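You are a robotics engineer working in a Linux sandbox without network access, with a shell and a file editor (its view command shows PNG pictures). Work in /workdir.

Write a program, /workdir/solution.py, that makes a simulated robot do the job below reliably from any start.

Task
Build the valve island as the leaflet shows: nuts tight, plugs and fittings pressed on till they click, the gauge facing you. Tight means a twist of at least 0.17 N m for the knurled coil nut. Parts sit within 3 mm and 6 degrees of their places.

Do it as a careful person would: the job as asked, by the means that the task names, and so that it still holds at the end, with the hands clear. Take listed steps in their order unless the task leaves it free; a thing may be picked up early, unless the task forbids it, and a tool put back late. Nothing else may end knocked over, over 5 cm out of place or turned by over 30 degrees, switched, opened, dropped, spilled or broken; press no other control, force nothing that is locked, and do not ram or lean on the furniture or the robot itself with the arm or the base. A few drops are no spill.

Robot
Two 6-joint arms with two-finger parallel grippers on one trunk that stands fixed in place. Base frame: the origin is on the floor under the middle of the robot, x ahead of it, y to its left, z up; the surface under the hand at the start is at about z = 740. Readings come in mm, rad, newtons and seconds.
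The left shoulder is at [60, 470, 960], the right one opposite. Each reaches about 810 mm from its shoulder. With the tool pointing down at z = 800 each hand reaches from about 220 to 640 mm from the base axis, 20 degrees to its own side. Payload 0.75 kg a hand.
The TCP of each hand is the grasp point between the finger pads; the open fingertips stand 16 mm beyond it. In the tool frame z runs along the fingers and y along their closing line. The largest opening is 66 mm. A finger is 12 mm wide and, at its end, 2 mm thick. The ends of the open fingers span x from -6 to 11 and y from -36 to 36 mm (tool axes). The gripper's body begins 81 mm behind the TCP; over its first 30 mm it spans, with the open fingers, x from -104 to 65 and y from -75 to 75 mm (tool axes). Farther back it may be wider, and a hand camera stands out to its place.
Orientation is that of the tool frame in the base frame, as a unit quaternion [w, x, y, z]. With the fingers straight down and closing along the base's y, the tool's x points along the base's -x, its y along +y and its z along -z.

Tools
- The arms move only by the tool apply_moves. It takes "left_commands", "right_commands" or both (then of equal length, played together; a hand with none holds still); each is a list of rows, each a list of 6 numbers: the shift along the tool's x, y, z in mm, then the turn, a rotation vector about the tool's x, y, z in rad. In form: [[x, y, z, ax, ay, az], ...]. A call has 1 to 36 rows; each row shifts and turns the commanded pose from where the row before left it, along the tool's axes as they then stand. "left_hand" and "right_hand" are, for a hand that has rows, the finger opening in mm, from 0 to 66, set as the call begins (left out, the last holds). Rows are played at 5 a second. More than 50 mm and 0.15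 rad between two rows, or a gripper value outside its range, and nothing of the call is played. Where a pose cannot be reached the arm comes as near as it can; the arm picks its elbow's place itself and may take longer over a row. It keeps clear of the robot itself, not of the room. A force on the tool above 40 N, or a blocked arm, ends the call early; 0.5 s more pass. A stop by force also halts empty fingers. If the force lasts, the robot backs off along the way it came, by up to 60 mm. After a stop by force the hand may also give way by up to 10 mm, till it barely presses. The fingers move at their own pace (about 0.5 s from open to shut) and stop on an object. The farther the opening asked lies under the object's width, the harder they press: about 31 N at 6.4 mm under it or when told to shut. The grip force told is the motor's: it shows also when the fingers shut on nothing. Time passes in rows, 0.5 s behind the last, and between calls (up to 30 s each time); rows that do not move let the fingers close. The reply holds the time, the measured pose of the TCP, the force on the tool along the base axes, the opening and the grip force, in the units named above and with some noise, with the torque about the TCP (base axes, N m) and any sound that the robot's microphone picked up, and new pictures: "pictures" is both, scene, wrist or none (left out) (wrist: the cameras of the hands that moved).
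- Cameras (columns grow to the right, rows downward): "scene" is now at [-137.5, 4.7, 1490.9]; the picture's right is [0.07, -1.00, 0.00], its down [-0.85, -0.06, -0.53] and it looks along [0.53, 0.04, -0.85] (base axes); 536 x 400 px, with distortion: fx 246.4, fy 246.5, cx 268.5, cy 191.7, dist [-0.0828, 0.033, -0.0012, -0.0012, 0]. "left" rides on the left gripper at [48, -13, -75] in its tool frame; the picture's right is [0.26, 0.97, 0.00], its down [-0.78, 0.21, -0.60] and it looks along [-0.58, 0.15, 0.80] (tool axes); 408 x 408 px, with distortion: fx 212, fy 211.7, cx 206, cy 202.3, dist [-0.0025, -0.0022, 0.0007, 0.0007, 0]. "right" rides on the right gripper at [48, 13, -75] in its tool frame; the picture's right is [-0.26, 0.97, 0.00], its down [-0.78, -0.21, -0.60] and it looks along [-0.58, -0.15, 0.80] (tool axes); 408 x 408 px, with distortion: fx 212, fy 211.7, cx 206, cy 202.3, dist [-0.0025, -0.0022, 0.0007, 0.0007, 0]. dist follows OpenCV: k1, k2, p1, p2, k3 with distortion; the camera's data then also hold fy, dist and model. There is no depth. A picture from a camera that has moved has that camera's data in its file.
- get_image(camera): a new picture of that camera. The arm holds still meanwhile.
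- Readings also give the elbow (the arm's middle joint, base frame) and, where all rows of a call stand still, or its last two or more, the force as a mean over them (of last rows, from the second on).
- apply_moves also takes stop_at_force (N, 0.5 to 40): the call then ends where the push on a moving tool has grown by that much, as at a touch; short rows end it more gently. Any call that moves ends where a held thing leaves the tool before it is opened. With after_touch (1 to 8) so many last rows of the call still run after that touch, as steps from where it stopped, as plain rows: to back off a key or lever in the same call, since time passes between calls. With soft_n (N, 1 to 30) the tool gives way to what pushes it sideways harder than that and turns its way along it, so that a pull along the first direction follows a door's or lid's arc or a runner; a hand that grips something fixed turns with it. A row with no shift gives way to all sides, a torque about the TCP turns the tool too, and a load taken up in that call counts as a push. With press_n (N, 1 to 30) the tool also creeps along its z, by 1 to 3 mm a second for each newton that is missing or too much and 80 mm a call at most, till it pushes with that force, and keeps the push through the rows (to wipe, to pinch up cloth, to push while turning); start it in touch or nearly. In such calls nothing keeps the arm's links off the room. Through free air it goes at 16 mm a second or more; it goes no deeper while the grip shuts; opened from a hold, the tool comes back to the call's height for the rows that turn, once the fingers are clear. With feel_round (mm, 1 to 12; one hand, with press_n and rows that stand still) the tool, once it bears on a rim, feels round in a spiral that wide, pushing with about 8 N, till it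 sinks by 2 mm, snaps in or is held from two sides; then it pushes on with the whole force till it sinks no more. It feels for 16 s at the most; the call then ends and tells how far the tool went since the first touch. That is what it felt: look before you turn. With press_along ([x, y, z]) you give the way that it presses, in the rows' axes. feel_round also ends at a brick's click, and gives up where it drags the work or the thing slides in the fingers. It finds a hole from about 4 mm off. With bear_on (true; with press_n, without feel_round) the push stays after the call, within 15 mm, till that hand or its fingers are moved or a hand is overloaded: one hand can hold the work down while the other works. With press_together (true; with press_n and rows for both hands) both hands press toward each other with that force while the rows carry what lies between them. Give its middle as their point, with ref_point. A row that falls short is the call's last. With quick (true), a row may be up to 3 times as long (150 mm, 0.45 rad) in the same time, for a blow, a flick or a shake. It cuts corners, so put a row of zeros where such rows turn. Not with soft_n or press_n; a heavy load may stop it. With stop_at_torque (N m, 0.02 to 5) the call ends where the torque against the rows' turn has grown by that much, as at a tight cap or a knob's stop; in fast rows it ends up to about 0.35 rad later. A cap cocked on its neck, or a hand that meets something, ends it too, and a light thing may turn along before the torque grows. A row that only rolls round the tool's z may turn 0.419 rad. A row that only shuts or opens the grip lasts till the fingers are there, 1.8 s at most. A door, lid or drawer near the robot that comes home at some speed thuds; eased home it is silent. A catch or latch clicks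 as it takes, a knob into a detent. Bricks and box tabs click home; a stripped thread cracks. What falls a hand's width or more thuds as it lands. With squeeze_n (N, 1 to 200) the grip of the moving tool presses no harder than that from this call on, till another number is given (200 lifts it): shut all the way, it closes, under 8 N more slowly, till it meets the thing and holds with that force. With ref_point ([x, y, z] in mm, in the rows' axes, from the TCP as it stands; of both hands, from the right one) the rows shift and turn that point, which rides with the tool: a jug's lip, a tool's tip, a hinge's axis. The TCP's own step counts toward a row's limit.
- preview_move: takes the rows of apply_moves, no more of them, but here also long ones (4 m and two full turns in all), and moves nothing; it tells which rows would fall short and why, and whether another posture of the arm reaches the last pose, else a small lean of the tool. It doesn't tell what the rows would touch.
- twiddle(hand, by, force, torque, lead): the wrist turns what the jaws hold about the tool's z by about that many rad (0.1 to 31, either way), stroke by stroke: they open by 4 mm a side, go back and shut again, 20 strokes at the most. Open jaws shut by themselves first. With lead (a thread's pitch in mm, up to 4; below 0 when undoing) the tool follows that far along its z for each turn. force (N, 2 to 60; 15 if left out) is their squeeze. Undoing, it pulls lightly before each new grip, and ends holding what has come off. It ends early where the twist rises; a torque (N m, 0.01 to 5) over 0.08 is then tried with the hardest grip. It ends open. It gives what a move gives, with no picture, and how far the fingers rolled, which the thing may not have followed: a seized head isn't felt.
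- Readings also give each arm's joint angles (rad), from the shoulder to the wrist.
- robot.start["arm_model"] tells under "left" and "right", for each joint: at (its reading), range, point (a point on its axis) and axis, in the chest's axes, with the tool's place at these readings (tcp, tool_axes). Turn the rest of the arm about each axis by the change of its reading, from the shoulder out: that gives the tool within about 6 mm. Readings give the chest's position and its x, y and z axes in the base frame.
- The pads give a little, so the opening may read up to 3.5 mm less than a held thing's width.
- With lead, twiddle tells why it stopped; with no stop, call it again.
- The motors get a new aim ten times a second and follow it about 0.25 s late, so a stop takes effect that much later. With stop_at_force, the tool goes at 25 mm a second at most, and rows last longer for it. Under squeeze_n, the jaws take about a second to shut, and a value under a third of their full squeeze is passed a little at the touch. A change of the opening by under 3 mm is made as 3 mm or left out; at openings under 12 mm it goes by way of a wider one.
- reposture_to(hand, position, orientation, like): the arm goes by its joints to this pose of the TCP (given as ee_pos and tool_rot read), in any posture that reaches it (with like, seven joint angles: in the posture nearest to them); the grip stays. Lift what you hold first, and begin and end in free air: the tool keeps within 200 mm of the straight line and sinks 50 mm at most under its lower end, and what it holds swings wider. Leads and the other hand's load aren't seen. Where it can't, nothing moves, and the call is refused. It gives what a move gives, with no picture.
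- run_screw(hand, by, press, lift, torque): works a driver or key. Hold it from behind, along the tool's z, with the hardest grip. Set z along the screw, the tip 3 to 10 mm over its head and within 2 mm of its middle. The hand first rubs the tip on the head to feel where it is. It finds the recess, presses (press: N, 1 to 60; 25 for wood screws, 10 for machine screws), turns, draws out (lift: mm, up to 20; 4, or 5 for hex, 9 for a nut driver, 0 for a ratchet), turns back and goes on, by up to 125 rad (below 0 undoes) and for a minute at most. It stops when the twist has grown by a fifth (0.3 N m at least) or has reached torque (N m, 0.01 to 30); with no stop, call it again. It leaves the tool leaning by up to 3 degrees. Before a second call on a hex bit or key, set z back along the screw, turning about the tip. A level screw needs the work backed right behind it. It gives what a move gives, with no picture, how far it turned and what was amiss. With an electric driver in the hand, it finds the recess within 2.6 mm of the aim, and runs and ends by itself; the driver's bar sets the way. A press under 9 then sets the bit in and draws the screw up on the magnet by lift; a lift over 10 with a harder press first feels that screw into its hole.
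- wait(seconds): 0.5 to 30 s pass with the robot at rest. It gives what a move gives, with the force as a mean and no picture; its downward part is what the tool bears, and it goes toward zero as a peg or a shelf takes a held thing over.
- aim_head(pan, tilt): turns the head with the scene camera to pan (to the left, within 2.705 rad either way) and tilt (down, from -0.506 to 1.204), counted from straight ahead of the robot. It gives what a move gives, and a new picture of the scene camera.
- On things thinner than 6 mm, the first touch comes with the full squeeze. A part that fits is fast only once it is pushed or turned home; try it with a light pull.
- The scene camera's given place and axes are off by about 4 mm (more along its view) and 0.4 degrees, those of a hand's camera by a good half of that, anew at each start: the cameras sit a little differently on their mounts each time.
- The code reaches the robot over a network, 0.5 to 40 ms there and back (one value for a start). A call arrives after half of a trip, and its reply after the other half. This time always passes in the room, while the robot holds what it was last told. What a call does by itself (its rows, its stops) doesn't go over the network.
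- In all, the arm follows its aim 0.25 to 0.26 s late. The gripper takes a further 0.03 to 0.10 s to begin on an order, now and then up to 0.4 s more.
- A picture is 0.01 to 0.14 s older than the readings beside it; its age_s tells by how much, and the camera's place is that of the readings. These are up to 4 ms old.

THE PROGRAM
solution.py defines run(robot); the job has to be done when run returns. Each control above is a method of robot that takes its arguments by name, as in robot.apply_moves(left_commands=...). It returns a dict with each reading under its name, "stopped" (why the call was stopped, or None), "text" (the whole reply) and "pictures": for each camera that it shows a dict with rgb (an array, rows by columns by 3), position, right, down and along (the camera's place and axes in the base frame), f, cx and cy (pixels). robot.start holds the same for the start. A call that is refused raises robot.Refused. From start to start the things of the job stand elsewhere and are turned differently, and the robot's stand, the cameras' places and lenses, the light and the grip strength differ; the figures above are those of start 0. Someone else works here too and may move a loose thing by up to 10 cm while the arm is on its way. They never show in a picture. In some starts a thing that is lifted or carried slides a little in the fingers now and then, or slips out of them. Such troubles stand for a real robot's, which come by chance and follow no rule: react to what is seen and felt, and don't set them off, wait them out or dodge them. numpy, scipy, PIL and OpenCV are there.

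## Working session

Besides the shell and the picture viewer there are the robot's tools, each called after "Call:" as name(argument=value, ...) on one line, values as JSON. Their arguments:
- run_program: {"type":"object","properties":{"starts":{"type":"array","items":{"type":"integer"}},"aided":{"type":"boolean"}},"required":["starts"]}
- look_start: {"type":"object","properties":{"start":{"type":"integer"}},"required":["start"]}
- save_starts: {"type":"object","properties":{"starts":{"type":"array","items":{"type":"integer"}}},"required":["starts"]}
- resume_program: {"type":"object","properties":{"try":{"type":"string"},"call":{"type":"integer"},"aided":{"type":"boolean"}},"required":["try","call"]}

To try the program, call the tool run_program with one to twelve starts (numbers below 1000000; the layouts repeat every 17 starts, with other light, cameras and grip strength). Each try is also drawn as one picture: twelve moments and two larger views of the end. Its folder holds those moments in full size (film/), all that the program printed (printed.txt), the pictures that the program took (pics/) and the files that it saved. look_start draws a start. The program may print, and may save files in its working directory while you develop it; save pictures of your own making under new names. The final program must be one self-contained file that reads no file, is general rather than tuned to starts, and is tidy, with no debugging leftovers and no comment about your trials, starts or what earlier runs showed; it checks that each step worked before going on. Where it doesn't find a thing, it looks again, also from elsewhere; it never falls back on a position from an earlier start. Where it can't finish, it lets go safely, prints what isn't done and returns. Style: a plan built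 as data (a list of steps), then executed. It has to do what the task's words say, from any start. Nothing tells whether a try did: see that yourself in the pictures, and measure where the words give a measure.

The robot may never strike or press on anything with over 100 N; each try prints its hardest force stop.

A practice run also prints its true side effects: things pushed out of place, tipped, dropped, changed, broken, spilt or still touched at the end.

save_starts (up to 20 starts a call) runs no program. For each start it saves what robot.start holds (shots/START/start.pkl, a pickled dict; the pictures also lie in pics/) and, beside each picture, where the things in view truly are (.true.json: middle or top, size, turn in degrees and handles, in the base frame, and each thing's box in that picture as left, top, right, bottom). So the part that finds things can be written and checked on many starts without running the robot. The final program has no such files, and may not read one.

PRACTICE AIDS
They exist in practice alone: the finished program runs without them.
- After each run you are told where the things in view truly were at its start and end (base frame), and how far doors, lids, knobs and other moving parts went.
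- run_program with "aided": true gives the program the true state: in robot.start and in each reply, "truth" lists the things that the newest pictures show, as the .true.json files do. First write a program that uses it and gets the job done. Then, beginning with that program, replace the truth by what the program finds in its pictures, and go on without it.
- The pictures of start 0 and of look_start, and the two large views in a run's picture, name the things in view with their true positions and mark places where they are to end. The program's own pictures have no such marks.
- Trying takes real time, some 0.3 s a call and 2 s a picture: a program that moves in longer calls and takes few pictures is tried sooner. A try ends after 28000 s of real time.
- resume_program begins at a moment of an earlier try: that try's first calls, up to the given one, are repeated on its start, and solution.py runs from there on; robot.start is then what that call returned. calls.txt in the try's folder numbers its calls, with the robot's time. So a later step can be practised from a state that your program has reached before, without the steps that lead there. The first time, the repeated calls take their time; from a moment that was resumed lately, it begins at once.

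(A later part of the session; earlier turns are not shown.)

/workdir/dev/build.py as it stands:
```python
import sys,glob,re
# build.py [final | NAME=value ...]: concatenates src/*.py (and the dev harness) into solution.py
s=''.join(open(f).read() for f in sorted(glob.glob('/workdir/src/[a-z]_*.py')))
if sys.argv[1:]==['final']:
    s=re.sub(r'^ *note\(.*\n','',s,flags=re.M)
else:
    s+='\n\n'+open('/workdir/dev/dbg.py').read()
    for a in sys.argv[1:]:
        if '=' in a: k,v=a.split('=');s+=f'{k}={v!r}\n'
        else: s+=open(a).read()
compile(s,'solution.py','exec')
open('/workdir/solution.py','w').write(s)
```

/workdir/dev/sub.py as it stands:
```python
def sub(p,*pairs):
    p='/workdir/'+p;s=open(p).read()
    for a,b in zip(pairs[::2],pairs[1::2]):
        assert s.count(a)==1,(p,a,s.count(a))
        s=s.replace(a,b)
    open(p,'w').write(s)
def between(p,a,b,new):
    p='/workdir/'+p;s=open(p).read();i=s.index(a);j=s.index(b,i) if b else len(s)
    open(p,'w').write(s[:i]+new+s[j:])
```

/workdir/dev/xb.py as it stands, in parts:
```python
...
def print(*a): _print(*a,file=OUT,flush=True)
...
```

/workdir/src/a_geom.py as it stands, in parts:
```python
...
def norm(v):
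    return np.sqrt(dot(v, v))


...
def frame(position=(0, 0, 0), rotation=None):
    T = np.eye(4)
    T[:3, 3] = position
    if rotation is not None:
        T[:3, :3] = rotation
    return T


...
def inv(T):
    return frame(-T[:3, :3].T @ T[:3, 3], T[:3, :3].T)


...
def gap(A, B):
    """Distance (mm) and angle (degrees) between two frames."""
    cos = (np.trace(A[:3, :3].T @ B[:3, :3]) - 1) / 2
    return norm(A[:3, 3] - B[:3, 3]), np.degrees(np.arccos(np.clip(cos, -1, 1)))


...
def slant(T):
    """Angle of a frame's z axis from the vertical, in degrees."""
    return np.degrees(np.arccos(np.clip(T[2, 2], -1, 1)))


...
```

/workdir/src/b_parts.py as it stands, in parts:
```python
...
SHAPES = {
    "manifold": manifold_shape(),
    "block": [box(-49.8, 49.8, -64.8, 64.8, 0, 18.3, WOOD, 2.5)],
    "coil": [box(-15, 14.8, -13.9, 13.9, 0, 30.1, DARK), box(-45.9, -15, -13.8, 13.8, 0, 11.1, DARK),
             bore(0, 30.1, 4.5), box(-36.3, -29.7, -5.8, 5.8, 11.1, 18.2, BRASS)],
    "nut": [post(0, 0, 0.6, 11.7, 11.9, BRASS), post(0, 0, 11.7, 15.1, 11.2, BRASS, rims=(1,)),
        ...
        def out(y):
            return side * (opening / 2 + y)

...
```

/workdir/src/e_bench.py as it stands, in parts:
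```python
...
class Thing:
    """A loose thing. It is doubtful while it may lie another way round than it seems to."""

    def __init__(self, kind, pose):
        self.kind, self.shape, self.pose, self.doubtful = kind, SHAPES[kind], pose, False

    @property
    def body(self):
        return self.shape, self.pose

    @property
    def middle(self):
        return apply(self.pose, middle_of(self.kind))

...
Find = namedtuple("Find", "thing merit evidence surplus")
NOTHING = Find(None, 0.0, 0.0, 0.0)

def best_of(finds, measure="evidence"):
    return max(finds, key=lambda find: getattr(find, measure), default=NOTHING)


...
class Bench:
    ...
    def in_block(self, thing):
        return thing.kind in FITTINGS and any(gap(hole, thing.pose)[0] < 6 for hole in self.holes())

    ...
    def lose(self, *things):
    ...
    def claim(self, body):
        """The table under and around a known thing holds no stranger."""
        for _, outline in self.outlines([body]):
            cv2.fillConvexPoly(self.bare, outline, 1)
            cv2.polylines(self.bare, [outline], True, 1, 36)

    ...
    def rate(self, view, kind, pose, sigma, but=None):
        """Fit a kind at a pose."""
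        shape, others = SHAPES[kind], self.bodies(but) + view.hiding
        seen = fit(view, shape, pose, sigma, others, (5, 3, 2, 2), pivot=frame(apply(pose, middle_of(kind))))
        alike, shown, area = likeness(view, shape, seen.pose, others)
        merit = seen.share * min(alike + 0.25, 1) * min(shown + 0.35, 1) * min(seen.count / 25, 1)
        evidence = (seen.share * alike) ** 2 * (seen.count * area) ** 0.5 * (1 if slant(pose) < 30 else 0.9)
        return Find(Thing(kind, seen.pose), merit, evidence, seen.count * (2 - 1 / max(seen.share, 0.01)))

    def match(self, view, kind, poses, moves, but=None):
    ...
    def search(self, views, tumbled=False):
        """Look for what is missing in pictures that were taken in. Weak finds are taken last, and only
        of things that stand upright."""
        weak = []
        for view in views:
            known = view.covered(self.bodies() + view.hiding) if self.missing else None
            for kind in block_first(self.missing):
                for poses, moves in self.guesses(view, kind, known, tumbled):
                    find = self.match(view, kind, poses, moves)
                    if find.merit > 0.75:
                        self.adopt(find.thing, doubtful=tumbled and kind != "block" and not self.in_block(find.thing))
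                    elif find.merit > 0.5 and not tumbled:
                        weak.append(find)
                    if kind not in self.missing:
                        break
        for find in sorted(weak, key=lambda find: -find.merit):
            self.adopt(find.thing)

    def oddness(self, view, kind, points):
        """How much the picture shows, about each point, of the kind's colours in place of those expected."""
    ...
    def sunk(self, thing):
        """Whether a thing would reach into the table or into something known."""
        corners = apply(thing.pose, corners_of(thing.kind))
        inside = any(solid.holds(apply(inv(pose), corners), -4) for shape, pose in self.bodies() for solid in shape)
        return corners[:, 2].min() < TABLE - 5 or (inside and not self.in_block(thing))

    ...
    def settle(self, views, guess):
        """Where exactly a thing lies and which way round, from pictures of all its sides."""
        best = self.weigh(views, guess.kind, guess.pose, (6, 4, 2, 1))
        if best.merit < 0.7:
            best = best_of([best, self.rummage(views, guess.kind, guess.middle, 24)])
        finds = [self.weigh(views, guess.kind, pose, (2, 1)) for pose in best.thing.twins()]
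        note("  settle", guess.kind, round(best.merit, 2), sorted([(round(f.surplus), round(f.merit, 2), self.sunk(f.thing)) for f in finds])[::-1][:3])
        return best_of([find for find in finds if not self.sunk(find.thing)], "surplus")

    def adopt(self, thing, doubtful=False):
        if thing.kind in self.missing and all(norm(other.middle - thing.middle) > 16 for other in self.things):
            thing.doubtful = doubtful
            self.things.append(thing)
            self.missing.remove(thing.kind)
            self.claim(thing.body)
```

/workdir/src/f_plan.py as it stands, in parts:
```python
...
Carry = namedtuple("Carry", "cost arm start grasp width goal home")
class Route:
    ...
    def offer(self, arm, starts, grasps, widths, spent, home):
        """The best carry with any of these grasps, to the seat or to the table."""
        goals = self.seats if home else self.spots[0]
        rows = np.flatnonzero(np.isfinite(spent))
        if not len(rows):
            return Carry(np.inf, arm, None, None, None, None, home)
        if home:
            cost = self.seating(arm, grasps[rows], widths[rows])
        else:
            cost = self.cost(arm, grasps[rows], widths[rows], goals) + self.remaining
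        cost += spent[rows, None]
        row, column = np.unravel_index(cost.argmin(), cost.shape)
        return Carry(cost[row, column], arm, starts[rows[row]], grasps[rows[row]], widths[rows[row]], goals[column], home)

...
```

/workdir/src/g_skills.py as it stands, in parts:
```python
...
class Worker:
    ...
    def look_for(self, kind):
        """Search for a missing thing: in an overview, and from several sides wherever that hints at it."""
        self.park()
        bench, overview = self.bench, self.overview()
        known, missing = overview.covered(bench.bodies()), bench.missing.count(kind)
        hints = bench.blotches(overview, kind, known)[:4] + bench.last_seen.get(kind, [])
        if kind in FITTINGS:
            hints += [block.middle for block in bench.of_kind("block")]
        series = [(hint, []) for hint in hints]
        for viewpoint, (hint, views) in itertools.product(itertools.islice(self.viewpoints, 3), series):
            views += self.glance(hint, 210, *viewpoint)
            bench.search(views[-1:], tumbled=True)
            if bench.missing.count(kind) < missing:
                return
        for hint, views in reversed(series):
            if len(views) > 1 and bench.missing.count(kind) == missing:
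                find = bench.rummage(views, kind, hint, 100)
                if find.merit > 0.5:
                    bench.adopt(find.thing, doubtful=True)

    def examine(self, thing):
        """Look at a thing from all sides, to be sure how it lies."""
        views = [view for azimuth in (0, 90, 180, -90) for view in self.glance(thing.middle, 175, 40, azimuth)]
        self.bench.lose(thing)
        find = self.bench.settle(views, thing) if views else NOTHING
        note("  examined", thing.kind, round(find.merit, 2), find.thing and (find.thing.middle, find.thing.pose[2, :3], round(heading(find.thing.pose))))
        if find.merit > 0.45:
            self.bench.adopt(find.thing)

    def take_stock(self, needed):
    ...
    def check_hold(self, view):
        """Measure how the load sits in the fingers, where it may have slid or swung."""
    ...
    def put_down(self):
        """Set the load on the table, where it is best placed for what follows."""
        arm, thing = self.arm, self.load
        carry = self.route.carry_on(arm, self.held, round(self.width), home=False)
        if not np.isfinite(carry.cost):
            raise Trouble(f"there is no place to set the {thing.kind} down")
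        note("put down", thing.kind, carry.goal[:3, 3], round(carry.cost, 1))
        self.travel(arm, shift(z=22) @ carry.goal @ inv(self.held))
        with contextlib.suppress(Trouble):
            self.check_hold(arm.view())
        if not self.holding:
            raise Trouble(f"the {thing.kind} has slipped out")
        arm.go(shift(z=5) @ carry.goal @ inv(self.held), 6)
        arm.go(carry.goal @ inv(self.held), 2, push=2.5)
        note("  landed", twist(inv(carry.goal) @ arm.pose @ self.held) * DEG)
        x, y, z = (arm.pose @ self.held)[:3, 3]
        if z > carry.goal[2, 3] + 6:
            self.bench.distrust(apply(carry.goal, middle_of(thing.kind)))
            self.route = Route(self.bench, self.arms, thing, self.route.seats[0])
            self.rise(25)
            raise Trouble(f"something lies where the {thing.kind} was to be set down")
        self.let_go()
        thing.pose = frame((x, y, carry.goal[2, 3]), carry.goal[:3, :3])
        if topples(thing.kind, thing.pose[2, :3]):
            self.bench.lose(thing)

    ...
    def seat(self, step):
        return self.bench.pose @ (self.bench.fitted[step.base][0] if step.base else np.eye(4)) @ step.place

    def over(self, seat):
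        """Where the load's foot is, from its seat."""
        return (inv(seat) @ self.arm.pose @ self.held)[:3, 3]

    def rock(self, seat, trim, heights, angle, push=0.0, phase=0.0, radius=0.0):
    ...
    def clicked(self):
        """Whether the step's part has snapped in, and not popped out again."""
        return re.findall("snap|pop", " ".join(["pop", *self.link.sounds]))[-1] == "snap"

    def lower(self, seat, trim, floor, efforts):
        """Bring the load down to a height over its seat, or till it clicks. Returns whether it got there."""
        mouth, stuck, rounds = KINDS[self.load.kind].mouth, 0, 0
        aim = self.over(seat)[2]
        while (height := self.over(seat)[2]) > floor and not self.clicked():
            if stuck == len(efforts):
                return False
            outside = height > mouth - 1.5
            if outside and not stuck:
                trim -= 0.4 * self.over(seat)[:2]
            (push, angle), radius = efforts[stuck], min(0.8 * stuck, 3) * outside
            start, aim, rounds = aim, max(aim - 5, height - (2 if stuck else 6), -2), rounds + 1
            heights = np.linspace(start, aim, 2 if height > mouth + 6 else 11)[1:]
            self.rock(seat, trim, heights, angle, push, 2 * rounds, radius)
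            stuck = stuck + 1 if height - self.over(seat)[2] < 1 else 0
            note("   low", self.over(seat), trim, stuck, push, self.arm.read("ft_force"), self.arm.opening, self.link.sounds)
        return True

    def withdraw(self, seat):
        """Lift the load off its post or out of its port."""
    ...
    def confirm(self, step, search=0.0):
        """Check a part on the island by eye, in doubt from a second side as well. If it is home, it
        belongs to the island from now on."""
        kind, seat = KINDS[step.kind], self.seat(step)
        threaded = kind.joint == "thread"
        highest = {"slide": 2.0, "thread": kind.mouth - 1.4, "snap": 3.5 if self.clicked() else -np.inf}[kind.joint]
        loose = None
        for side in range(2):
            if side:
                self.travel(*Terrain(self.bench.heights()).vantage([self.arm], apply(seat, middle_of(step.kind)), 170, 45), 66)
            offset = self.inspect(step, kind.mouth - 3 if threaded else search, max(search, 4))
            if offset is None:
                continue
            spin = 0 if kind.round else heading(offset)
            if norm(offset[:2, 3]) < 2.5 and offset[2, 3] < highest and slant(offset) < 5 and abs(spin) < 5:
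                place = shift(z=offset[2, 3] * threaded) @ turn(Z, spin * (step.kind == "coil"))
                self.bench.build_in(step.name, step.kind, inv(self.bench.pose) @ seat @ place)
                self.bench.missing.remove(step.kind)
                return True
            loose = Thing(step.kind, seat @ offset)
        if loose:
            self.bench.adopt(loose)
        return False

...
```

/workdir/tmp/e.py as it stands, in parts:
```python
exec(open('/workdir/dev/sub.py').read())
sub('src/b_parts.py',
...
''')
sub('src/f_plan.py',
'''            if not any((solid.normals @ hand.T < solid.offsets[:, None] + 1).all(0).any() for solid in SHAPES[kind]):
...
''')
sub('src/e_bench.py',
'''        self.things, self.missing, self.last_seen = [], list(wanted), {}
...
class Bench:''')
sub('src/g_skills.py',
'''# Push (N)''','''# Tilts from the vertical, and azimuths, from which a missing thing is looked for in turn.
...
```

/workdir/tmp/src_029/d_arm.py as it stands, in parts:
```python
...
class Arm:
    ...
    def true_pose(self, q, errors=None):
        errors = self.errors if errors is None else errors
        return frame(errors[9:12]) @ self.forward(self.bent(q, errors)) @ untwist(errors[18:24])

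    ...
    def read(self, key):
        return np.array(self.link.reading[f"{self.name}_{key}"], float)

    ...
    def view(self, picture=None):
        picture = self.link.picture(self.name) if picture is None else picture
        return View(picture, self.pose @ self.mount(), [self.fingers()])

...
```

View /workdir/tmp/o.png

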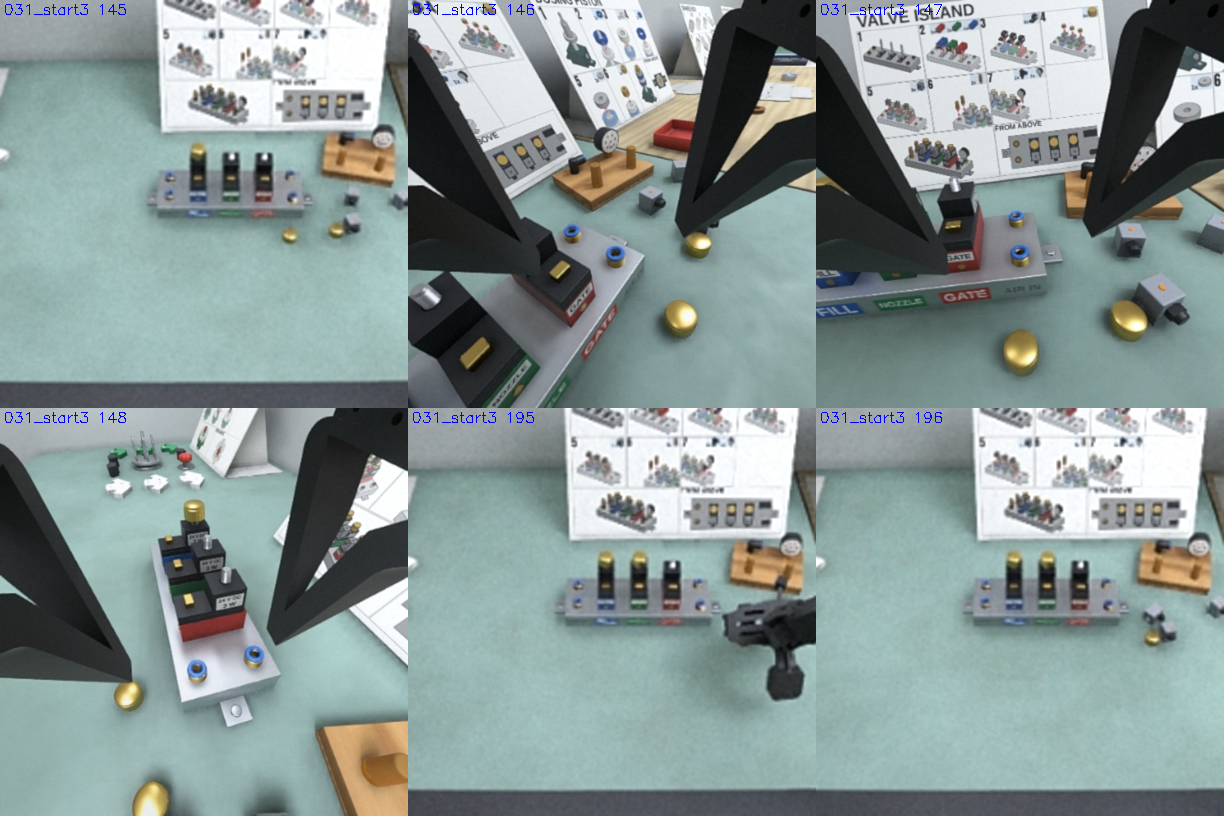

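```bash
cd /workdir && awk '/===== fit blue valve/,/===== fit green valve/' runs/031_start8/out.txt | cut -c1-190 | sed -n 20,110p
```

```text
[95 p19 t160 c18]   settle blue valve 0.99 [(846, np.float64(0.99), False), (731, np.float64(0.98), False), (576, np.float64(0.83), False)]
[95 p19 t160 c18]   examined blue valve 0.99 (array([452.09,   1.97, 751.31]), array([-0.  , -0.01,  1.  ]), 21)
[95 p19 t160 c18]   truth blue valve [455.0, -1.0, 753.0] tilt 0 heading 22.0
[95 p19 t160 c18] take blue valve right 9.7 [465.23   6.94 738.25] [-15.   0.  19.] True
[102 p20 t178 c18]   match blue valve 1.0 (array([465.34,   8.52, 739.61]), 22, 0)
[106 p21 t182 c18]   miss [-0.85  0.99 -0.74]
[107 p21 t184 c18]   shut 27.4 32.8
[111 p21 t190 c18]   settle [ 0.4 -0.4  0. ]
[112 p22 t190 c18]   hold 0.98 227 [-0.39  0.36 -0.1  -1.12  0.2   0.29]
[112 p22 t190 c19]   register False 0.83 351 [ 0.    0.22  0.01 -0.13 -0.19  0.16]
[112 p22 t190 c19] put down blue valve [464.1  -20.   740.05] 17.6
[116 p23 t196 c20]   hold 0.94 219 [-0.1  -0.01 -0.02 -0.24 -0.19  0.04]
[118 p23 t198 c20]   landed [-0.38 -0.16  0.18  0.33  0.23 -0.08]
[121 p23 t202 c20] take blue valve left 7.1 [463.72 -20.16 740.05] [-15.   0.  19.] True
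[126 p23 t216 c20]   settle [-0.1 -0.7 -0.2]
[127 p24 t216 c20]   match blue valve 0.97 (array([463.31, -21.48, 739.46]), -1, 0)
[131 p25 t221 c20]   miss [1.22 0.99 0.43]
[132 p25 t222 c20]   shut 27.4 32.8
[137 p26 t228 c20]   hold 0.97 193 [-0.5  -0.06  0.29  1.01  0.07 -0.26]
[137 p26 t228 c20]   register False 0.8 158 [-0.31  0.48  0.47 -0.12 -0.35  0.29]
[140 p27 t230 c20]   hold 0.99 200 [-0.05  0.05 -0.01 -0.26 -0.13  0.08]
[140 p27 t230 c20]   register False 0.91 260 [-0.11  0.01 -0.23  0.01 -0.25 -0.02]
[141 p27 t231 c20]    low [-0.26 -0.14 66.1 ] [ 0.28 -0.37] 0 0 [-1.1  2.5  2. ] 27.4 []
[142 p27 t234 c20]    low [-0.26  0.32 60.72] [ 0.38 -0.32] 0 0 [-5.6  7.7  0.9] 27.4 []
[143 p27 t236 c20]    low [ 0.46  0.23 54.64] [ 0.38 -0.32] 0 0 [ 11.2 -16.2  -5.7] 27.4 []
[144 p27 t239 c20]    low [ 0.18  0.05 52.01] [ 0.38 -0.32] 0 0 [-3.6  6.2  1.8] 27.4 []
[145 p27 t241 c20]    low [-0.08 -0.1  45.11] [ 0.38 -0.32] 0 0 [-8.8 13.4  1.7] 27.4 []
[146 p27 t244 c20]    low [ 0.04 -0.03 40.51] [ 0.38 -0.32] 0 0 [ 11.4 -17.1  -6.8] 27.4 []
[147 p27 t246 c20]    low [ 0.24  0.23 34.85] [ 0.38 -0.32] 0 0 [-5.2 10.3  0.8] 27.4 []
[148 p27 t249 c20]    low [ 0.24  0.09 31.36] [ 0.38 -0.32] 0 0 [-7.  11.7  2. ] 27.4 []
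[149 p27 t252 c20]    low [ 0.16  0.34 27.56] [ 0.38 -0.32] 0 0 [ 1.1 -1.8 -1.2] 27.4 []
[150 p27 t254 c20]    low [ 0.8   0.22 18.19] [ 0.38 -0.32] 0 0 [ 10.8 -13.9  -5.9] 27.4 []
[151 p27 t257 c20]    low [ 0.09  0.09 17.26] [ 0.38 -0.32] 1 0 [-8.1 14.   3. ] 27.4 []
[152 p27 t259 c20]    low [ 0.04  0.15 11.91] [ 0.38 -0.32] 0 1 [ 10.2 -15.9  -6.7] 27.4 []
[153 p27 t262 c20]    low [ 0.01 -0.09  7.23] [ 0.38 -0.32] 0 0 [ 5.3 -7.1 -2.8] 27.4 []
[154 p27 t264 c20]    low [-0.41  0.01  4.38] [ 0.38 -0.32] 0 0 [-7.7 13.   2.9] 27.4 []
[155 p27 t267 c20]    low [ 0.8  -0.63  4.16] [ 0.38 -0.32] 1 0 [  5.9 -10.1  -3.2] 27.4 []
[156 p27 t270 c21]    low [ 0.68 -0.15  4.52] [ 0.38 -0.32] 2 1 [ 6.4 -9.1 -2.2] 27.4 []
[157 p27 t271 c21]    low [0.52 0.36 5.22] [ 0.38 -0.32] 3 2 [-7.9 12.8  6.2] 27.4 []
[158 p27 t272 c21]    low [0.83 0.42 5.49] [ 0.38 -0.32] 4 3 [0.4 3.2 4.4] 27.4 []
[159 p27 t273 c21]    low [0.89 0.55 5.51] [ 0.38 -0.32] 5 4 [ 2.3 -0.5  7. ] 27.4 []
[160 p27 t274 c21]    low [1.31 0.9  5.17] [ 0.38 -0.32] 6 5 [ 11.4 -13.4   8.1] 27.4 []
[161 p27 t275 c21]    low [1.74 0.88 5.57] [ 0.38 -0.32] 7 6 [ 13.5 -13.8  10.3] 27.4 []
[162 p27 t275 c21]    low [1.6  0.98 5.56] [ 0.38 -0.32] 8 8 [ 12.1 -11.6  11.1] 27.4 []
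[163 p27 t278 c21]   >> apply_moves stopped in row 12 (left hand): the force on the tool passed its limit at 40 N (the readings are from after the stop); the commanded pose is now the measur
[163 p27 t278 c21]   trouble raised: the left arm was stopped in row 12 (left hand): the force on the tool passed its limit at 40 N (the readings are from after the stop); the commanded p
[163 p27 t278 c21] TROUBLE the left arm was stopped in row 12 (left hand): the force on the tool passed its limit at 40 N (the readings are from after the stop); the commanded pose is now th
[166 p27 t288 c22] put down blue valve [464.1  -20.   740.05] 17.6
[169 p27 t293 c22]   settle [-0.2  1.  -1.1]
[170 p28 t293 c22]   hold 0.98 189 [ 1.9   0.23  4.77 -0.44  1.3  -1.3 ]
[172 p28 t296 c22]   landed [-1.7  -0.32 -0.55  0.21  0.1   0.02]
[175 p28 t299 c22] STEP fit blue valve 2
[175 p28 t299 c22] take blue valve left 8.8 [462.4  -20.32 740.05] [-15.   0.  19.] True
[179 p29 t309 c22]   match blue valve 1.0 (array([461.78, -20.85, 739.11]), 0, 0)
[183 p30 t313 c22]   miss [-2.26 -0.79 -0.28]
[184 p30 t314 c22]   miss [-0.4  -1.73 -0.77]
[185 p30 t315 c22]   shut 27.4 33.0
[190 p31 t321 c22]   hold 1.0 150 [-0.28  0.28  0.31  0.15  0.39 -0.67]
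[190 p31 t321 c22]   register False 0.92 170 [ 0.26 -0.21 -0.13 -0.02 -0.03 -0.02]
[193 p32 t324 c22]   hold 1.0 147 [-0.01 -0.06 -0.12  0.3  -0.24  0.35]
[193 p32 t324 c22]   register False 0.89 265 [-0.06  0.13 -0.12 -0.01 -0.12  0.02]
[194 p32 t326 c22]    low [-0.34  0.78 60.9 ] [ 0.31 -0.21] 0 0 [-6.2  9.9 -0.6] 27.4 []
[195 p32 t329 c22]    low [-0.6   0.31 59.96] [ 0.31 -0.21] 1 0 [-9.1 12.3  1.6] 27.4 []
[196 p32 t331 c22]    low [-0.5  -0.3  51.31] [ 0.31 -0.21] 0 1 [ 11.8 -16.4  -5. ] 27.4 []
[197 p32 t334 c22]    low [-0.33 -0.21 50.6 ] [ 0.31 -0.21] 1 0 [-1.9  3.2  0.6] 27.4 []
[198 p32 t336 c22]    low [-0.41  0.05 45.11] [ 0.31 -0.21] 0 1 [-7.9 12.6  1. ] 27.4 []
[199 p32 t339 c22]    low [-0.35  0.23 41.05] [ 0.31 -0.21] 0 0 [ 11.1 -16.2  -5.5] 27.4 []
[200 p32 t342 c22]    low [-0.28  0.3  35.85] [ 0.31 -0.21] 0 0 [-1.5  3.8  1.4] 27.4 []
[201 p32 t344 c22]    low [-0.4  -0.05 31.18] [ 0.31 -0.21] 0 0 [-9.4 13.3  2.2] 27.4 []
[202 p32 t347 c22]    low [-0.32  0.2  24.58] [ 0.31 -0.21] 0 0 [ 10.8 -15.3  -4.6] 27.4 []
[203 p32 t349 c22]    low [-0.33  0.31 19.23] [ 0.31 -0.21] 0 0 [ 14.2 -17.3  -7.1] 27.4 []
[204 p32 t352 c22]    low [-0.38 -0.16 15.96] [ 0.31 -0.21] 0 0 [-9.2 12.7  2.7] 27.4 []
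[205 p32 t354 c22]    low [-0.34 -0.05 10.05] [ 0.31 -0.21] 0 0 [ 11.2 -15.9  -6.1] 27.4 []
[206 p32 t357 c22]    low [-0.32  0.19  4.33] [ 0.31 -0.21] 0 0 [ 12.2 -15.9  -5.6] 27.4 []
[207 p32 t360 c22]    low [-0.22  0.05  0.79] [ 0.31 -0.21] 0 0 [-8.8 13.5  2.1] 27.4 []
[209 p33 t360 c23]   hold 0.96 106 [-0.    0.12  0.39 -0.85  0.26 -1.07]
[209 p33 t360 c23]   register False 0.86 414 [ 0.04 -0.11 -0.25  0.03 -0.1   0.13]
[212 p33 t364 c23] lost blue valve
[214 p34 t365 c23]   register False 0.89 447 [-0.13 -0.05 -0.12  0.01 -0.13 -0.09]
[214 p34 t365 c23]   inspect blue valve 1.0 117 [ 0.14 -0.17 -0.55 -0.27 -0.08  0.09]
[214 p34 t365 c23] ===== fit green valve
```

```bash
cd /workdir && awk '/===== fit rear right gauge/,/END/' runs/031_start8/out.txt | cut -c1-190 | tail -75
```

```text
[1971 p360 t3679 c675]   hold 0.82 75 [ 0.03  0.02  0.   -0.07  0.05  0.09]
[1971 p360 t3679 c676]   register False 0.9 387 [ 0.68 -0.55  0.59 -0.47 -0.06  0.05]
[1972 p360 t3680 c676]    low [ 0.32 -1.46 14.39] [-0.31  0.72] 0 0 [ 1.2 -0.5  2.4] 38.5 []
[1973 p360 t3683 c676]    low [-1.85  1.67  8.11] [-0.44  1.3 ] 0 0 [-8.4 -5.8  0.4] 38.5 []
[1974 p360 t3686 c676]    low [-2.08  0.24  2.4 ] [-0.44  1.3 ] 0 0 [-6.1 -4.7  1.7] 38.5 []
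[1975 p360 t3688 c676]    low [-0.4   0.19  0.01] [-0.44  1.3 ] 0 8 [1.6 2.  6.3] 38.2 []
[1976 p360 t3691 c676]    low [ 1.09  0.13 -0.29] [-0.44  1.3 ] 1 8 [-4.7 -2.9  5.1] 38.2 []
[1977 p360 t3693 c676]    low [ 0.08 -1.71 -4.96] [-0.44  1.3 ] 0 11 [-4.9 -4.2 12.1] 38.2 []
[1979 p360 t3698 c676]   settle [ 0.2 -0.1  0.6]
[1980 p361 t3698 c676]   hold 0.86 79 [  0.51  -0.06  -0.39  -0.4  -10.65   0.52]
[1980 p361 t3698 c676]   register False 0.92 398 [-0.26 -0.15  0.17 -0.21  0.06  0.  ]
[1981 p361 t3700 c676]    low [ 2.66  1.28 15.  ] [3.36 0.87] 0 0 [1.1 0.  2.4] 38.2 []
[1982 p361 t3702 c676]    low [ 0.73 -0.42  8.28] [2.3  0.36] 0 0 [-3.9 -2.6  0.7] 38.2 []
[1983 p361 t3705 c676]    low [ 1.   -1.5   4.54] [2.3  0.36] 0 0 [-5.7 -3.6  3.2] 38.2 []
[1984 p361 t3707 c676]    low [ 2.47 -2.14 -0.34] [2.3  0.36] 0 0 [ 0.5 -0.1  2.3] 38.2 []
[1985 p361 t3710 c676]    low [ 2.8  -1.59 -4.28] [2.3  0.36] 0 8 [0.3 0.7 8.9] 38.2 []
[1988 p362 t3715 c676]   hold 0.87 81 [ 0.35  0.04 -0.31  0.09 -1.61 -0.05]
[1988 p362 t3715 c676]   register False 0.87 367 [-0.11  0.13  0.27 -0.21 -0.14 -0.04]
[1989 p362 t3716 c677]    low [-0.49 -0.14 14.18] [-0.39  0.87] 0 0 [1.  0.5 2.4] 38.2 []
[1990 p362 t3718 c677]    low [-1.11  0.87  7.9 ] [-0.2   0.92] 0 0 [-6.3 -3.   1.8] 38.2 []
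[1991 p362 t3721 c677]    low [-0.   -0.72  3.6 ] [-0.2   0.92] 0 0 [-3.3 -3.4  3.3] 38.2 []
[1992 p362 t3723 c677]    low [ 0.22 -0.37 -1.62] [-0.2   0.92] 0 0 [1.6 1.  1.6] 38.2 []
[1993 p362 t3726 c677]    low [-0.82 -1.96 -4.01] [-0.2   0.92] 0 8 [-0.7 -0.4  6.8] 38.2 []
[1994 p362 t3730 c677]   trouble raised: the gauge does not go on
[1994 p362 t3730 c677] TROUBLE the gauge does not go on
[1996 p362 t3732 c682] put down gauge [357.76  22.24 749.4 ] 18.6
[2000 p363 t3745 c682]   hold 0.83 78 [ 0.3   0.   -0.15  0.22  0.21 -0.19]
[2002 p363 t3748 c682]   landed [-1.45  0.87  0.37 -0.07  0.39  0.21]
[2005 p363 t3752 c682] STEP fit rear right gauge 2
[2005 p363 t3752 c682] take gauge right 9.0 [358.63  22.59 749.4 ] [ 0.  0. 42.] True
[2010 p364 t3763 c682]   match gauge 0.74 (array([359.02,  22.24, 750.44]), -38, 90)
[2014 p365 t3768 c682]   miss [-0.22  0.09 -1.69]
[2015 p365 t3769 c682]   shut 38.2 33.1
[2018 p365 t3773 c682]   >> apply_moves stopped in row 5 (right hand): the held thing left the tool; the commanded pose is now the measured one ['stopped in row 5 (right hand): the held thin
[2018 p365 t3773 c682]   trouble raised: the right arm was stopped in row 5 (right hand): the held thing left the tool; the commanded pose is now the measured one
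[2018 p365 t3773 c682] TROUBLE the right arm was stopped in row 5 (right hand): the held thing left the tool; the commanded pose is now the measured one
[2018 p365 t3773 c682] lost gauge
[2020 p365 t3776 c682] STEP fit rear right gauge 3
[2023 p365 t3781 c682]   settle [ 0.  -0.5 -0.1]
[2028 p367 t3787 c683]   register False 0.88 1283 [ 1.14  0.4   3.16 -0.15  0.86  0.01]
[2028 p367 t3787 c683]   match gauge 0.0 None
[2028 p367 t3787 c683]   match gauge 0.0 None
[2028 p367 t3787 c683]   match gauge 0.0 None
[2028 p367 t3787 c683]   match gauge 0.0 None
[2028 p367 t3787 c683]   match gauge 0.83 (array([341.28,  23.79, 750.21]), 60, 90)
[2032 p368 t3791 c684]   register False 0.86 1208 [ 0.24  1.12  2.29 -0.24  0.47 -0.19]
[2036 p369 t3799 c684]   register False 0.86 194 [ 0.71  1.23  2.91  0.28  0.94 -0.29]
[2040 p370 t3806 c684]   register False 0.0 0 [ 0. -0.  0.  0.  0.  0.]
[2045 p370 t3816 c684]   settle [ 0.1 -0.5 -0.2]
[2046 p371 t3816 c685]   register False 0.92 110 [-1.69  0.4   2.74  0.11  0.43  0.15]
[2046 p371 t3816 c685] lost gauge
[2046 p371 t3816 c697]   settle gauge 0.81 [(373, np.float64(0.81), False), (372, np.float64(0.47), False), (370, np.float64(0.81), False)]
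[2046 p371 t3816 c697]   examined gauge 0.81 (array([359.5 ,  -1.34, 750.95]), array([-1.  , -0.  ,  0.01]), -70)
[2046 p371 t3816 c697]   truth pressure gauge [362.0, -7.0, 750.0] tilt 90 heading -55.0
[2046 p371 t3816 c697] take gauge right 7.2 [341.61  24.52 750.5 ] [ 0.  0. 42.] True
[2051 p371 t3839 c697]   settle [0.3 0.7 0.4]
[2052 p372 t3839 c697]   match gauge 0.92 (array([341.96,  24.4 , 749.64]), -80, 89)
[2056 p373 t3843 c697]   miss [-1.54 -1.12 -1.01]
[2057 p373 t3844 c697]   miss [-0.96 -0.63 -1.11]
[2058 p373 t3845 c697]   shut 38.2 33.2
[2063 p374 t3854 c697]   hold 0.76 56 [ 0.01 -0.09  0.07 -0.81  1.82  1.13]
[2063 p374 t3854 c698]   register False 0.91 417 [ 0.09  0.38 -0.01 -0.38 -0.16 -0.01]
[2066 p375 t3857 c698]   hold 0.84 78 [-0.27  0.14 -0.9   0.55 -2.44 -0.76]
[2066 p375 t3857 c698]   register False 0.91 419 [ 0.06 -0.29  0.41 -0.11  0.12 -0.07]
[2067 p375 t3858 c698]    low [ 0.91 -0.19 14.37] [0.95 0.21] 0 0 [2.2 1.3 2.5] 38.2 []
[2068 p375 t3860 c698]    low [ 0.35  0.46 10.16] [0.59 0.28] 0 0 [-10.2  -5.6   1.6] 38.2 []
[2069 p375 t3863 c698]    low [-0.33  0.33  2.09] [0.45 0.1 ] 0 0 [-6.  -5.3  2.4] 38.2 []
[2070 p375 t3866 c698]    low [1.61 0.67 1.16] [0.45 0.1 ] 1 8 [5.8 3.4 5.3] 38.2 []
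[2071 p375 t3868 c698]   >> apply_moves None ['heard: snap']
[2071 p375 t3868 c698]    low [ 0.28  0.09 -0.07] [0.45 0.1 ] 0 11 [-4.9 -3.5  8.3] 38.5 ['heard: snap']
[2074 p375 t3872 c698] lost gauge
[2075 p375 t3873 c698]   settle [0.2 0.1 0.5]
[2076 p376 t3873 c698]   register False 0.86 498 [-0.21  0.25  0.55 -0.28 -0.16  0.12]
[2076 p376 t3873 c699]   inspect rear right gauge 0.92 46 [-0.25 -0.37  1.94  0.61  0.03  1.01]
[2078 p376 t3877 c699] END
```

```bash
cd /workdir && python - <<'E'
exec(open('dev/sub.py').read())
sub('src/e_bench.py',
'''    """A loose thing. It is doubtful while it may lie another way round than it seems to."""

    def __init__(self, kind, pose):
        self.kind, self.shape, self.pose, self.doubtful = kind, SHAPES[kind], pose, False
''','''    """A loose thing. It is doubtful while it has to be examined for which way round it lies, and
    unclear if that cannot be told where it is."""

    def __init__(self, kind, pose):
        self.kind, self.shape, self.pose = kind, SHAPES[kind], pose
        self.doubtful = self.unclear = False
''',
'''        merit = seen.share * min(alike + 0.25, 1) * min(shown + 0.35, 1) * min(seen.count / 25, 1)
''','''        coloured = min(alike + 0.25, 1)
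        merit = seen.share * coloured * min(shown + 0.35, 1) * min(seen.count / 25, 1)
''',
'''        return Find(Thing(kind, seen.pose), merit, evidence, seen.count * (2 - 1 / max(seen.share, 0.01)))
''','''        surplus = coloured * seen.count * (2 - 1 / max(seen.share, 0.01))
        return Find(Thing(kind, seen.pose), merit, evidence, surplus)
''',
'''        return best_of([find for find in finds if not self.sunk(find.thing)], "surplus")
''','''        finds = [find for find in finds if not self.sunk(find.thing)]
        best = best_of(finds, "surplus")
        if finds:
            best.thing.unclear = any(gap(find.thing.pose, best.thing.pose)[1] > 60
                                     for find in finds if find.surplus > best.surplus - 20)
        return best
''',
'''                        self.adopt(find.thing, doubtful=tumbled and kind != "block" and not self.in_block(find.thing))
''','''                        self.adopt(find, doubtful=tumbled and kind != "block" and not self.in_block(find.thing))
''',
'''            self.adopt(find.thing)

''','''            self.adopt(find)

''')
between('src/e_bench.py','    def adopt(self',None,'''    def adopt(self, find, doubtful=False):
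        """Take a find for a missing thing. A clear find shows that whatever stood there has been pushed away."""
        thing = find.thing
        ousted = [other for other in self.things if norm(other.middle - thing.middle) < 16]
        if thing.kind in self.missing and (find.merit > 0.75 or not ousted):
            self.lose(*ousted)
            thing.doubtful = doubtful
            self.things.append(thing)
            self.missing.remove(thing.kind)
            self.claim(thing.body)
''')
sub('src/f_plan.py',
'''        if not len(rows):
            return Carry(np.inf''','''        if not len(rows) or (home and self.thing.unclear):
            return Carry(np.inf''')
sub('src/g_skills.py',
'''                    bench.adopt(find.thing, doubtful=True)
''','''                    bench.adopt(find, doubtful=True)
''',
'''        """Look at a thing from all sides, to be sure how it lies."""''',
'''        """Look at a thing from all sides, to be sure how it lies. If that stays unclear, it is to be
        set down in the open, once, and examined there."""''',
'''        if find.merit > 0.45:
            self.bench.adopt(find.thing)
''','''        if find.merit > 0.62:
            find.thing.unclear &= not thing.unclear
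            self.bench.adopt(find)
''',
'''        thing.pose = frame((x, y, carry.goal[2, 3]), carry.goal[:3, :3])
''','''        thing.pose, thing.doubtful = frame((x, y, carry.goal[2, 3]), carry.goal[:3, :3]), thing.unclear
''',
'''    def over(self, seat):
        """Where the load's foot is, from its seat."""
        return (inv(seat) @ self.arm.pose @ self.held)[:3, 3]
''','''    def over(self, seat, joints=None):
        """Where the load's foot is, or would be at these joint angles, from its seat."""
        return (inv(seat) @ (self.arm.pose if joints is None else self.arm.true_pose(joints)) @ self.held)[:3, 3]
''',
'''                trim -= 0.4 * self.over(seat)[:2]
''','''                trim -= 0.4 * (trim + (self.over(seat) - self.over(seat, self.arm.aim))[:2])
''',
'''            stuck = stuck + 1 if height - self.over(seat)[2] < 1 else 0
''','''            stuck = stuck + 1 if height - self.over(seat)[2] < 1 else 0
            if stuck == 3 and not self.clicked():
                with contextlib.suppress(Trouble):
                    self.check_hold(self.arm.view())
''',
'''            loose = Thing(step.kind, seat @ offset)
        if loose:
            self.bench.adopt(loose)
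''','''            loose = NOTHING._replace(thing=Thing(step.kind, seat @ offset))
        if loose:
            self.bench.adopt(loose)
''')
E
grep -n "adopt" src/*.py; python dev/build.py && python - <<'E'
import re
for run in ('031_start8',):
    L=open(f'/workdir/runs/{run}/out.txt').read().splitlines()
    for l in L:
        if re.search('examined|truth|settle [a-z]',l): print(re.sub(r'np.float64|array|np\.','',l)[:150])
E
```

```text
src/e_bench.py:246:                        self.adopt(find, doubtful=tumbled and kind != "block" and not self.in_block(find.thing))
src/e_bench.py:252:            self.adopt(find)
src/e_bench.py:312:    def adopt(self, find, doubtful=False):
src/g_skills.py:153:                    bench.adopt(find, doubtful=True)
src/g_skills.py:164:            self.bench.adopt(find)
src/g_skills.py:430:            self.bench.adopt(loose)
[95 p19 t160 c18]   settle blue valve 0.99 [(846, (0.99), False), (731, (0.98), False), (576, (0.83), False)]
[95 p19 t160 c18]   examined blue valve 0.99 (([452.09,   1.97, 751.31]), ([-0.  , -0.01,  1.  ]), 21)
[95 p19 t160 c18]   truth blue valve [455.0, -1.0, 753.0] tilt 0 heading 22.0
[260 p42 t444 c29]   settle green valve 0.82 [(684, (0.82), False), (659, (0.82), False), (407, (0.69), False)]
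[260 p42 t444 c29]   examined green valve 0.82 (([356.11, 147.18, 752.22]), ([-0.  , -0.01,  1.  ]), -22)
[260 p42 t444 c29]   truth green valve [358.0, 143.0, 753.0] tilt 0 heading -21.0
[365 p59 t623 c38]   settle red valve 1.0 [(767, (1.0), False), (766, (1.0), False), (495, (0.84), False)]
[365 p59 t623 c38]   examined red valve 1.0 (([474.7 , -36.2 , 751.73]), ([-0.  ,  0.01,  1.  ]), -168)
[365 p59 t623 c38]   truth red valve [477.0, -39.0, 753.0] tilt 180 heading 12.0
[513 p85 t900 c77]   settle coil 0.86 [(758, (0.87), False), (252, (0.69), True_), (236, (0.65), False)]
[513 p85 t900 c77]   examined coil 0.87 (([604.54, 110.09, 757.04]), ([-0.  , -0.16,  0.99]), -12)
[513 p85 t900 c77]   truth solenoid coil [607.0, 107.0, 757.0] tilt 11 heading -12.0
[591 p99 t1037 c88]   settle coil 0.89 [(753, (0.89), False), (263, (0.64), False), (237, (0.65), True_)]
[591 p99 t1037 c88]   examined coil 0.89 (([458.07, 126.42, 754.24]), ([ 0., -0.,  1.]), -18)
[591 p99 t1037 c88]   truth solenoid coil [460.0, 123.0, 755.0] tilt 0 heading -17.0
[688 p116 t1229 c174]   settle coil 0.45 [(-86, (0.38), True), (-90, (0.39), False), (-92, (0.4), True)]
[688 p116 t1229 c174]   examined coil 0.39 (([571.02,  21.66, 802.52]), ([0.23, 0.04, 0.97]), 89)
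[688 p116 t1229 c174]   truth solenoid coil [573.0, 33.0, 793.0] tilt 14 heading 3.0
[728 p124 t1354 c206]   settle coil 0.81 [(558, (0.81), False), (199, (0.75), True), (197, (0.72), True)]
[728 p124 t1354 c206]   examined coil 0.81 (([570.1 ,  36.77, 792.25]), ([0.03, 0.22, 0.97]), 2)
[728 p124 t1354 c206]   truth solenoid coil [573.0, 33.0, 793.0] tilt 14 heading 3.0
[828 p141 t1518 c211]   settle nut 0.99 [(257, (0.99), False), (193, (0.76), False)]
[828 p141 t1518 c211]   examined nut 0.99 (([ 465.46, -242.09,  747.18]), ([-0.01,  0.  ,  1.  ]), 0)
[828 p141 t1518 c211]   truth knurled coil nut [470.0, -246.0, 748.0] tilt 0 heading 155.0
[892 p154 t1623 c215]   settle nut 0.99 [(260, (0.99), False), (192, (0.74), False)]
[892 p154 t1623 c215]   examined nut 0.99 (([ 463.88, -238.42,  747.22]), ([-0.01, -0.  ,  1.  ]), 0)
[892 p154 t1623 c215]   truth knurled coil nut [469.0, -242.0, 748.0] tilt 0 heading 157.0
[960 p167 t1728 c219]   settle nut 0.99 [(319, (0.99), False), (209, (0.79), False)]
[960 p167 t1728 c219]   examined nut 0.99 (([ 357.01, -317.92,  750.95]), ([ 1.  ,  0.01, -0.01]), -168)
[960 p167 t1728 c219]   truth knurled coil nut [362.0, -323.0, 751.0] tilt 90 heading 153.0
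[1054 p185 t1923 c342]   settle plug 0.32 [(-75, (0.36), False), (-78, (0.3), False), (-80, (0.37), False)]
[1054 p185 t1923 c342]   examined plug 0.36 (([574.55, -22.09, 827.8 ]), ([ 0.99, -0.1 , -0.01]), -83)
[1054 p185 t1923 c342]   truth coil plug [502.0, -90.0, 753.0] tilt 53 heading -64.0
[1138 p201 t2134 c457]   settle plug 0.26 [(-79, (0.23), False), (-109, (0.21), False), (-111, (0.23), False)]
[1138 p201 t2134 c457]   examined plug 0.23 (([551.48, -37.3 , 862.17]), ([0.92, 0.38, 0.1 ]), -77)
[1138 p201 t2134 c457]   truth coil plug [553.0, 3.0, 819.0] tilt 0 heading 1.0
[1187 p211 t2244 c467]   settle plug 0.89 [(426, (0.89), False), (350, (0.87), True_), (319, (0.83), True_)]
[1187 p211 t2244 c467]   examined plug 0.89 (([ 426.51, -288.34,  749.85]), ([-0.01,  1.  , -0.  ]), -64)
[1187 p211 t2244 c467]   truth coil plug [432.0, -292.0, 751.0] tilt 90 heading 110.0
[1267 p226 t2395 c496]   settle plug 0.9 [(403, (0.89), False), (333, (0.79), False), (269, (0.77), True_)]
[1267 p226 t2395 c496]   examined plug 0.89 (([499.25, -86.73, 751.31]), ([0.82, 0.02, 0.58]), -67)
[1267 p226 t2395 c496]   truth coil plug [502.0, -90.0, 753.0] tilt 53 heading -64.0
[1310 p234 t2484 c504]   settle plug 0.87 [(447, (0.87), False), (342, (0.83), True_), (318, (0.78), True_)]
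[1310 p234 t2484 c504]   examined plug 0.87 (([487.97, -60.96, 749.49]), ([-0., -1., -0.]), -27)
[1310 p234 t2484 c504]   truth coil plug [491.0, -65.0, 751.0] tilt 90 heading 144.0
[1416 p254 t2660 c515]   settle silencer 0.85 [(362, (0.85), False), (-91, (0.39), False)]
[1416 p254 t2660 c515]   examined silencer 0.85 (([ 494.93, -184.28,  747.63]), ([ 1.  , -0.02, -0.05]), 59)
[1416 p254 t2660 c515]   truth bronze silencer [499.0, -189.0, 748.0] tilt 93 heading -96.0
[1455 p262 t2734 c520]   settle silencer 0.84 [(326, (0.84), False), (-124, (0.38), False)]
[1455 p262 t2734 c520]   examined silencer 0.84 (([ 470.44, -153.33,  747.35]), ([ 1.  ,  0.05, -0.04]), 126)
[1455 p262 t2734 c520]   truth bronze silencer [474.0, -159.0, 748.0] tilt 93 heading -96.0
[1568 p283 t2917 c536]   settle silencer 0.85 [(324, (0.85), False), (-112, (0.39), False)]
[1568 p283 t2917 c536]   examined silencer 0.85 (([ 646.74, -198.82,  747.58]), ([ 0.99, -0.1 , -0.08]), -54)
[1568 p283 t2917 c536]   truth bronze silencer [651.0, -201.0, 748.0] tilt 93 heading 173.0
[1586 p287 t2950 c538]   settle silencer 0.83 [(308, (0.83), False), (-118, (0.37), False)]
[1586 p287 t2950 c538]   examined silencer 0.83 (([ 646.78, -198.81,  747.43]), ([ 0.99, -0.08, -0.08]), -52)
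[1586 p287 t2950 c538]   truth bronze silencer [651.0, -201.0, 748.0] tilt 93 heading 173.0
[1707 p312 t3153 c581]   settle elbow 0.88 [(276, (0.88), False), (274, (0.88), False), (272, (0.88), False)]
[1707 p312 t3153 c582]   examined elbow 0.88 (([ 644.8 , -249.43,  765.29]), ([-0.  , -0.01,  1.  ]), 62)
[1707 p312 t3153 c582]   truth stem elbow [650.0, -252.0, 765.0] tilt 0 heading 63.0
[1771 p325 t3293 c617]   settle elbow 0.88 [(182, (0.88), False), (180, (0.88), False), (180, (0.88), False)]
[1771 p325 t3293 c618]   examined elbow 0.88 (([ 619.31, -221.12,  757.84]), ([0.18, 0.08, 0.98]), 41)
[1771 p325 t3293 c618]   truth stem elbow [624.0, -224.0, 757.0] tilt 11 heading 42.0
[1876 p346 t3488 c660]   settle gauge 0.86 [(488, (0.86), False), (488, (0.86), False), (333, (0.42), False)]
[1876 p346 t3488 c661]   examined gauge 0.86 (([ 724.66, -199.12,  751.3 ]), ([-1.  , -0.01,  0.01]), 108)
[1876 p346 t3488 c661]   truth pressure gauge [731.0, -201.0, 750.0] tilt 90 heading 165.0
[2046 p371 t3816 c697]   settle gauge 0.81 [(373, (0.81), False), (372, (0.47), False), (370, (0.81), False)]
[2046 p371 t3816 c697]   examined gauge 0.81 (([359.5 ,  -1.34, 750.95]), ([-1.  , -0.  ,  0.01]), -70)
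[2046 p371 t3816 c697]   truth pressure gauge [362.0, -7.0, 750.0] tilt 90 heading -55.0
```

```bash
cd /workdir && python - <<'E'
exec(open('dev/sub.py').read())
sub('src/e_bench.py',
'''        best = best_of(finds, "surplus")
        if finds:''','''        best = max(finds, key=lambda find: find.surplus + 12 * (slant(find.thing.pose) < 30), default=NOTHING)
        if finds:''',
'''def best_of(finds, measure="evidence"):
    return max(finds, key=lambda find: getattr(find, measure), default=NOTHING)''',
'''def best_of(finds):
    return max(finds, key=lambda find: find.evidence, default=NOTHING)''')
E
python dev/build.py; python tmp/p2.py "031_start3:rear right gauge:elbow:front right elbow"; awk '/===== fit front right elbow/,/===== fit rear right gauge/' runs/031_start3/out.txt | grep -v "register\|match" | cut -c1-170 | head -30
```

```text
031_start3:rear right gauge:elbow:front right elbow [ 632.67 -204.57  748.38] inf inf remaining 14.9 2 s
   left reach 0 of 1233 free 0
   right reach 226 of 1233 free 0
[1593 p294 t2746 c284] ===== fit front right elbow
[1593 p294 t2746 c284] STEP fit front right elbow 0
[1593 p294 t2746 c285] take elbow right 2.1 [ 704.61 -257.24  748.09] [ 0. -7. 28.] True
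[1604 p296 t2770 c285]   miss [-0.79 -1.58 -2.37]
[1605 p296 t2770 c285]   miss [ 1.37 -0.29  0.48]
[1606 p296 t2772 c285]   shut 27.4 33.3
[1610 p296 t2776 c285] INJECT drop elbow 5 10 [ 586.09 -159.42  802.58]
[1612 p296 t2778 c285]   trouble raised: injected slip
[1612 p296 t2778 c285] TROUBLE injected slip
[1612 p296 t2778 c285] lost elbow
[1614 p296 t2781 c285] STEP fit front right elbow 1
[1638 p301 t2822 c288]   settle [-0.1 -0.1 -0.5]
[1639 p302 t2822 c288] lost elbow
[1639 p302 t2822 c300]   settle elbow 0.87 [(249, np.float64(0.86), False), (249, np.float64(0.86), False), (233, np.float64(0.87), False)]
[1639 p302 t2822 c300]   examined elbow 0.86 (array([ 651.66, -201.6 ,  748.3 ]), array([-1.  , -0.04, -0.03]), -99)
[1639 p302 t2822 c300]   truth stem elbow [652.0, -211.0, 748.0] tilt 90 heading 31.0
[1639 p302 t2822 c300]   trouble raised: no hand can bring the elbow to its place
[1639 p302 t2822 c300] TROUBLE no hand can bring the elbow to its place
[1640 p302 t2836 c300] STEP fit front right elbow 2
[1656 p305 t2865 c302]   settle [-0.3  0.5  0. ]
[1657 p306 t2865 c302] lost elbow
[1657 p306 t2865 c313]   settle elbow 0.88 [(243, np.float64(0.88), False), (238, np.float64(0.88), False), (236, np.float64(0.86), False)]
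[1657 p306 t2865 c313]   examined elbow 0.88 (array([ 651.96, -201.55,  747.58]), array([-1.  ,  0.04, -0.01]), 130)
[1657 p306 t2865 c313]   truth stem elbow [652.0, -211.0, 748.0] tilt 90 heading 31.0
[1657 p306 t2865 c313]   trouble raised: no hand can bring the elbow to its place
[1657 p306 t2865 c313] TROUBLE no hand can bring the elbow to its place
[1658 p306 t2878 c313] STEP fit front right elbow 3
[1675 p310 t2907 c314] lost elbow
[1675 p310 t2907 c325]   settle elbow 0.87 [(272, np.float64(0.88), False), (267, np.float64(0.87), False), (253, np.float64(0.87), False)]
[1675 p310 t2907 c326]   examined elbow 0.88 (array([ 651.86, -201.63,  748.03]), array([-1.  , -0.02, -0.02]), -111)
```

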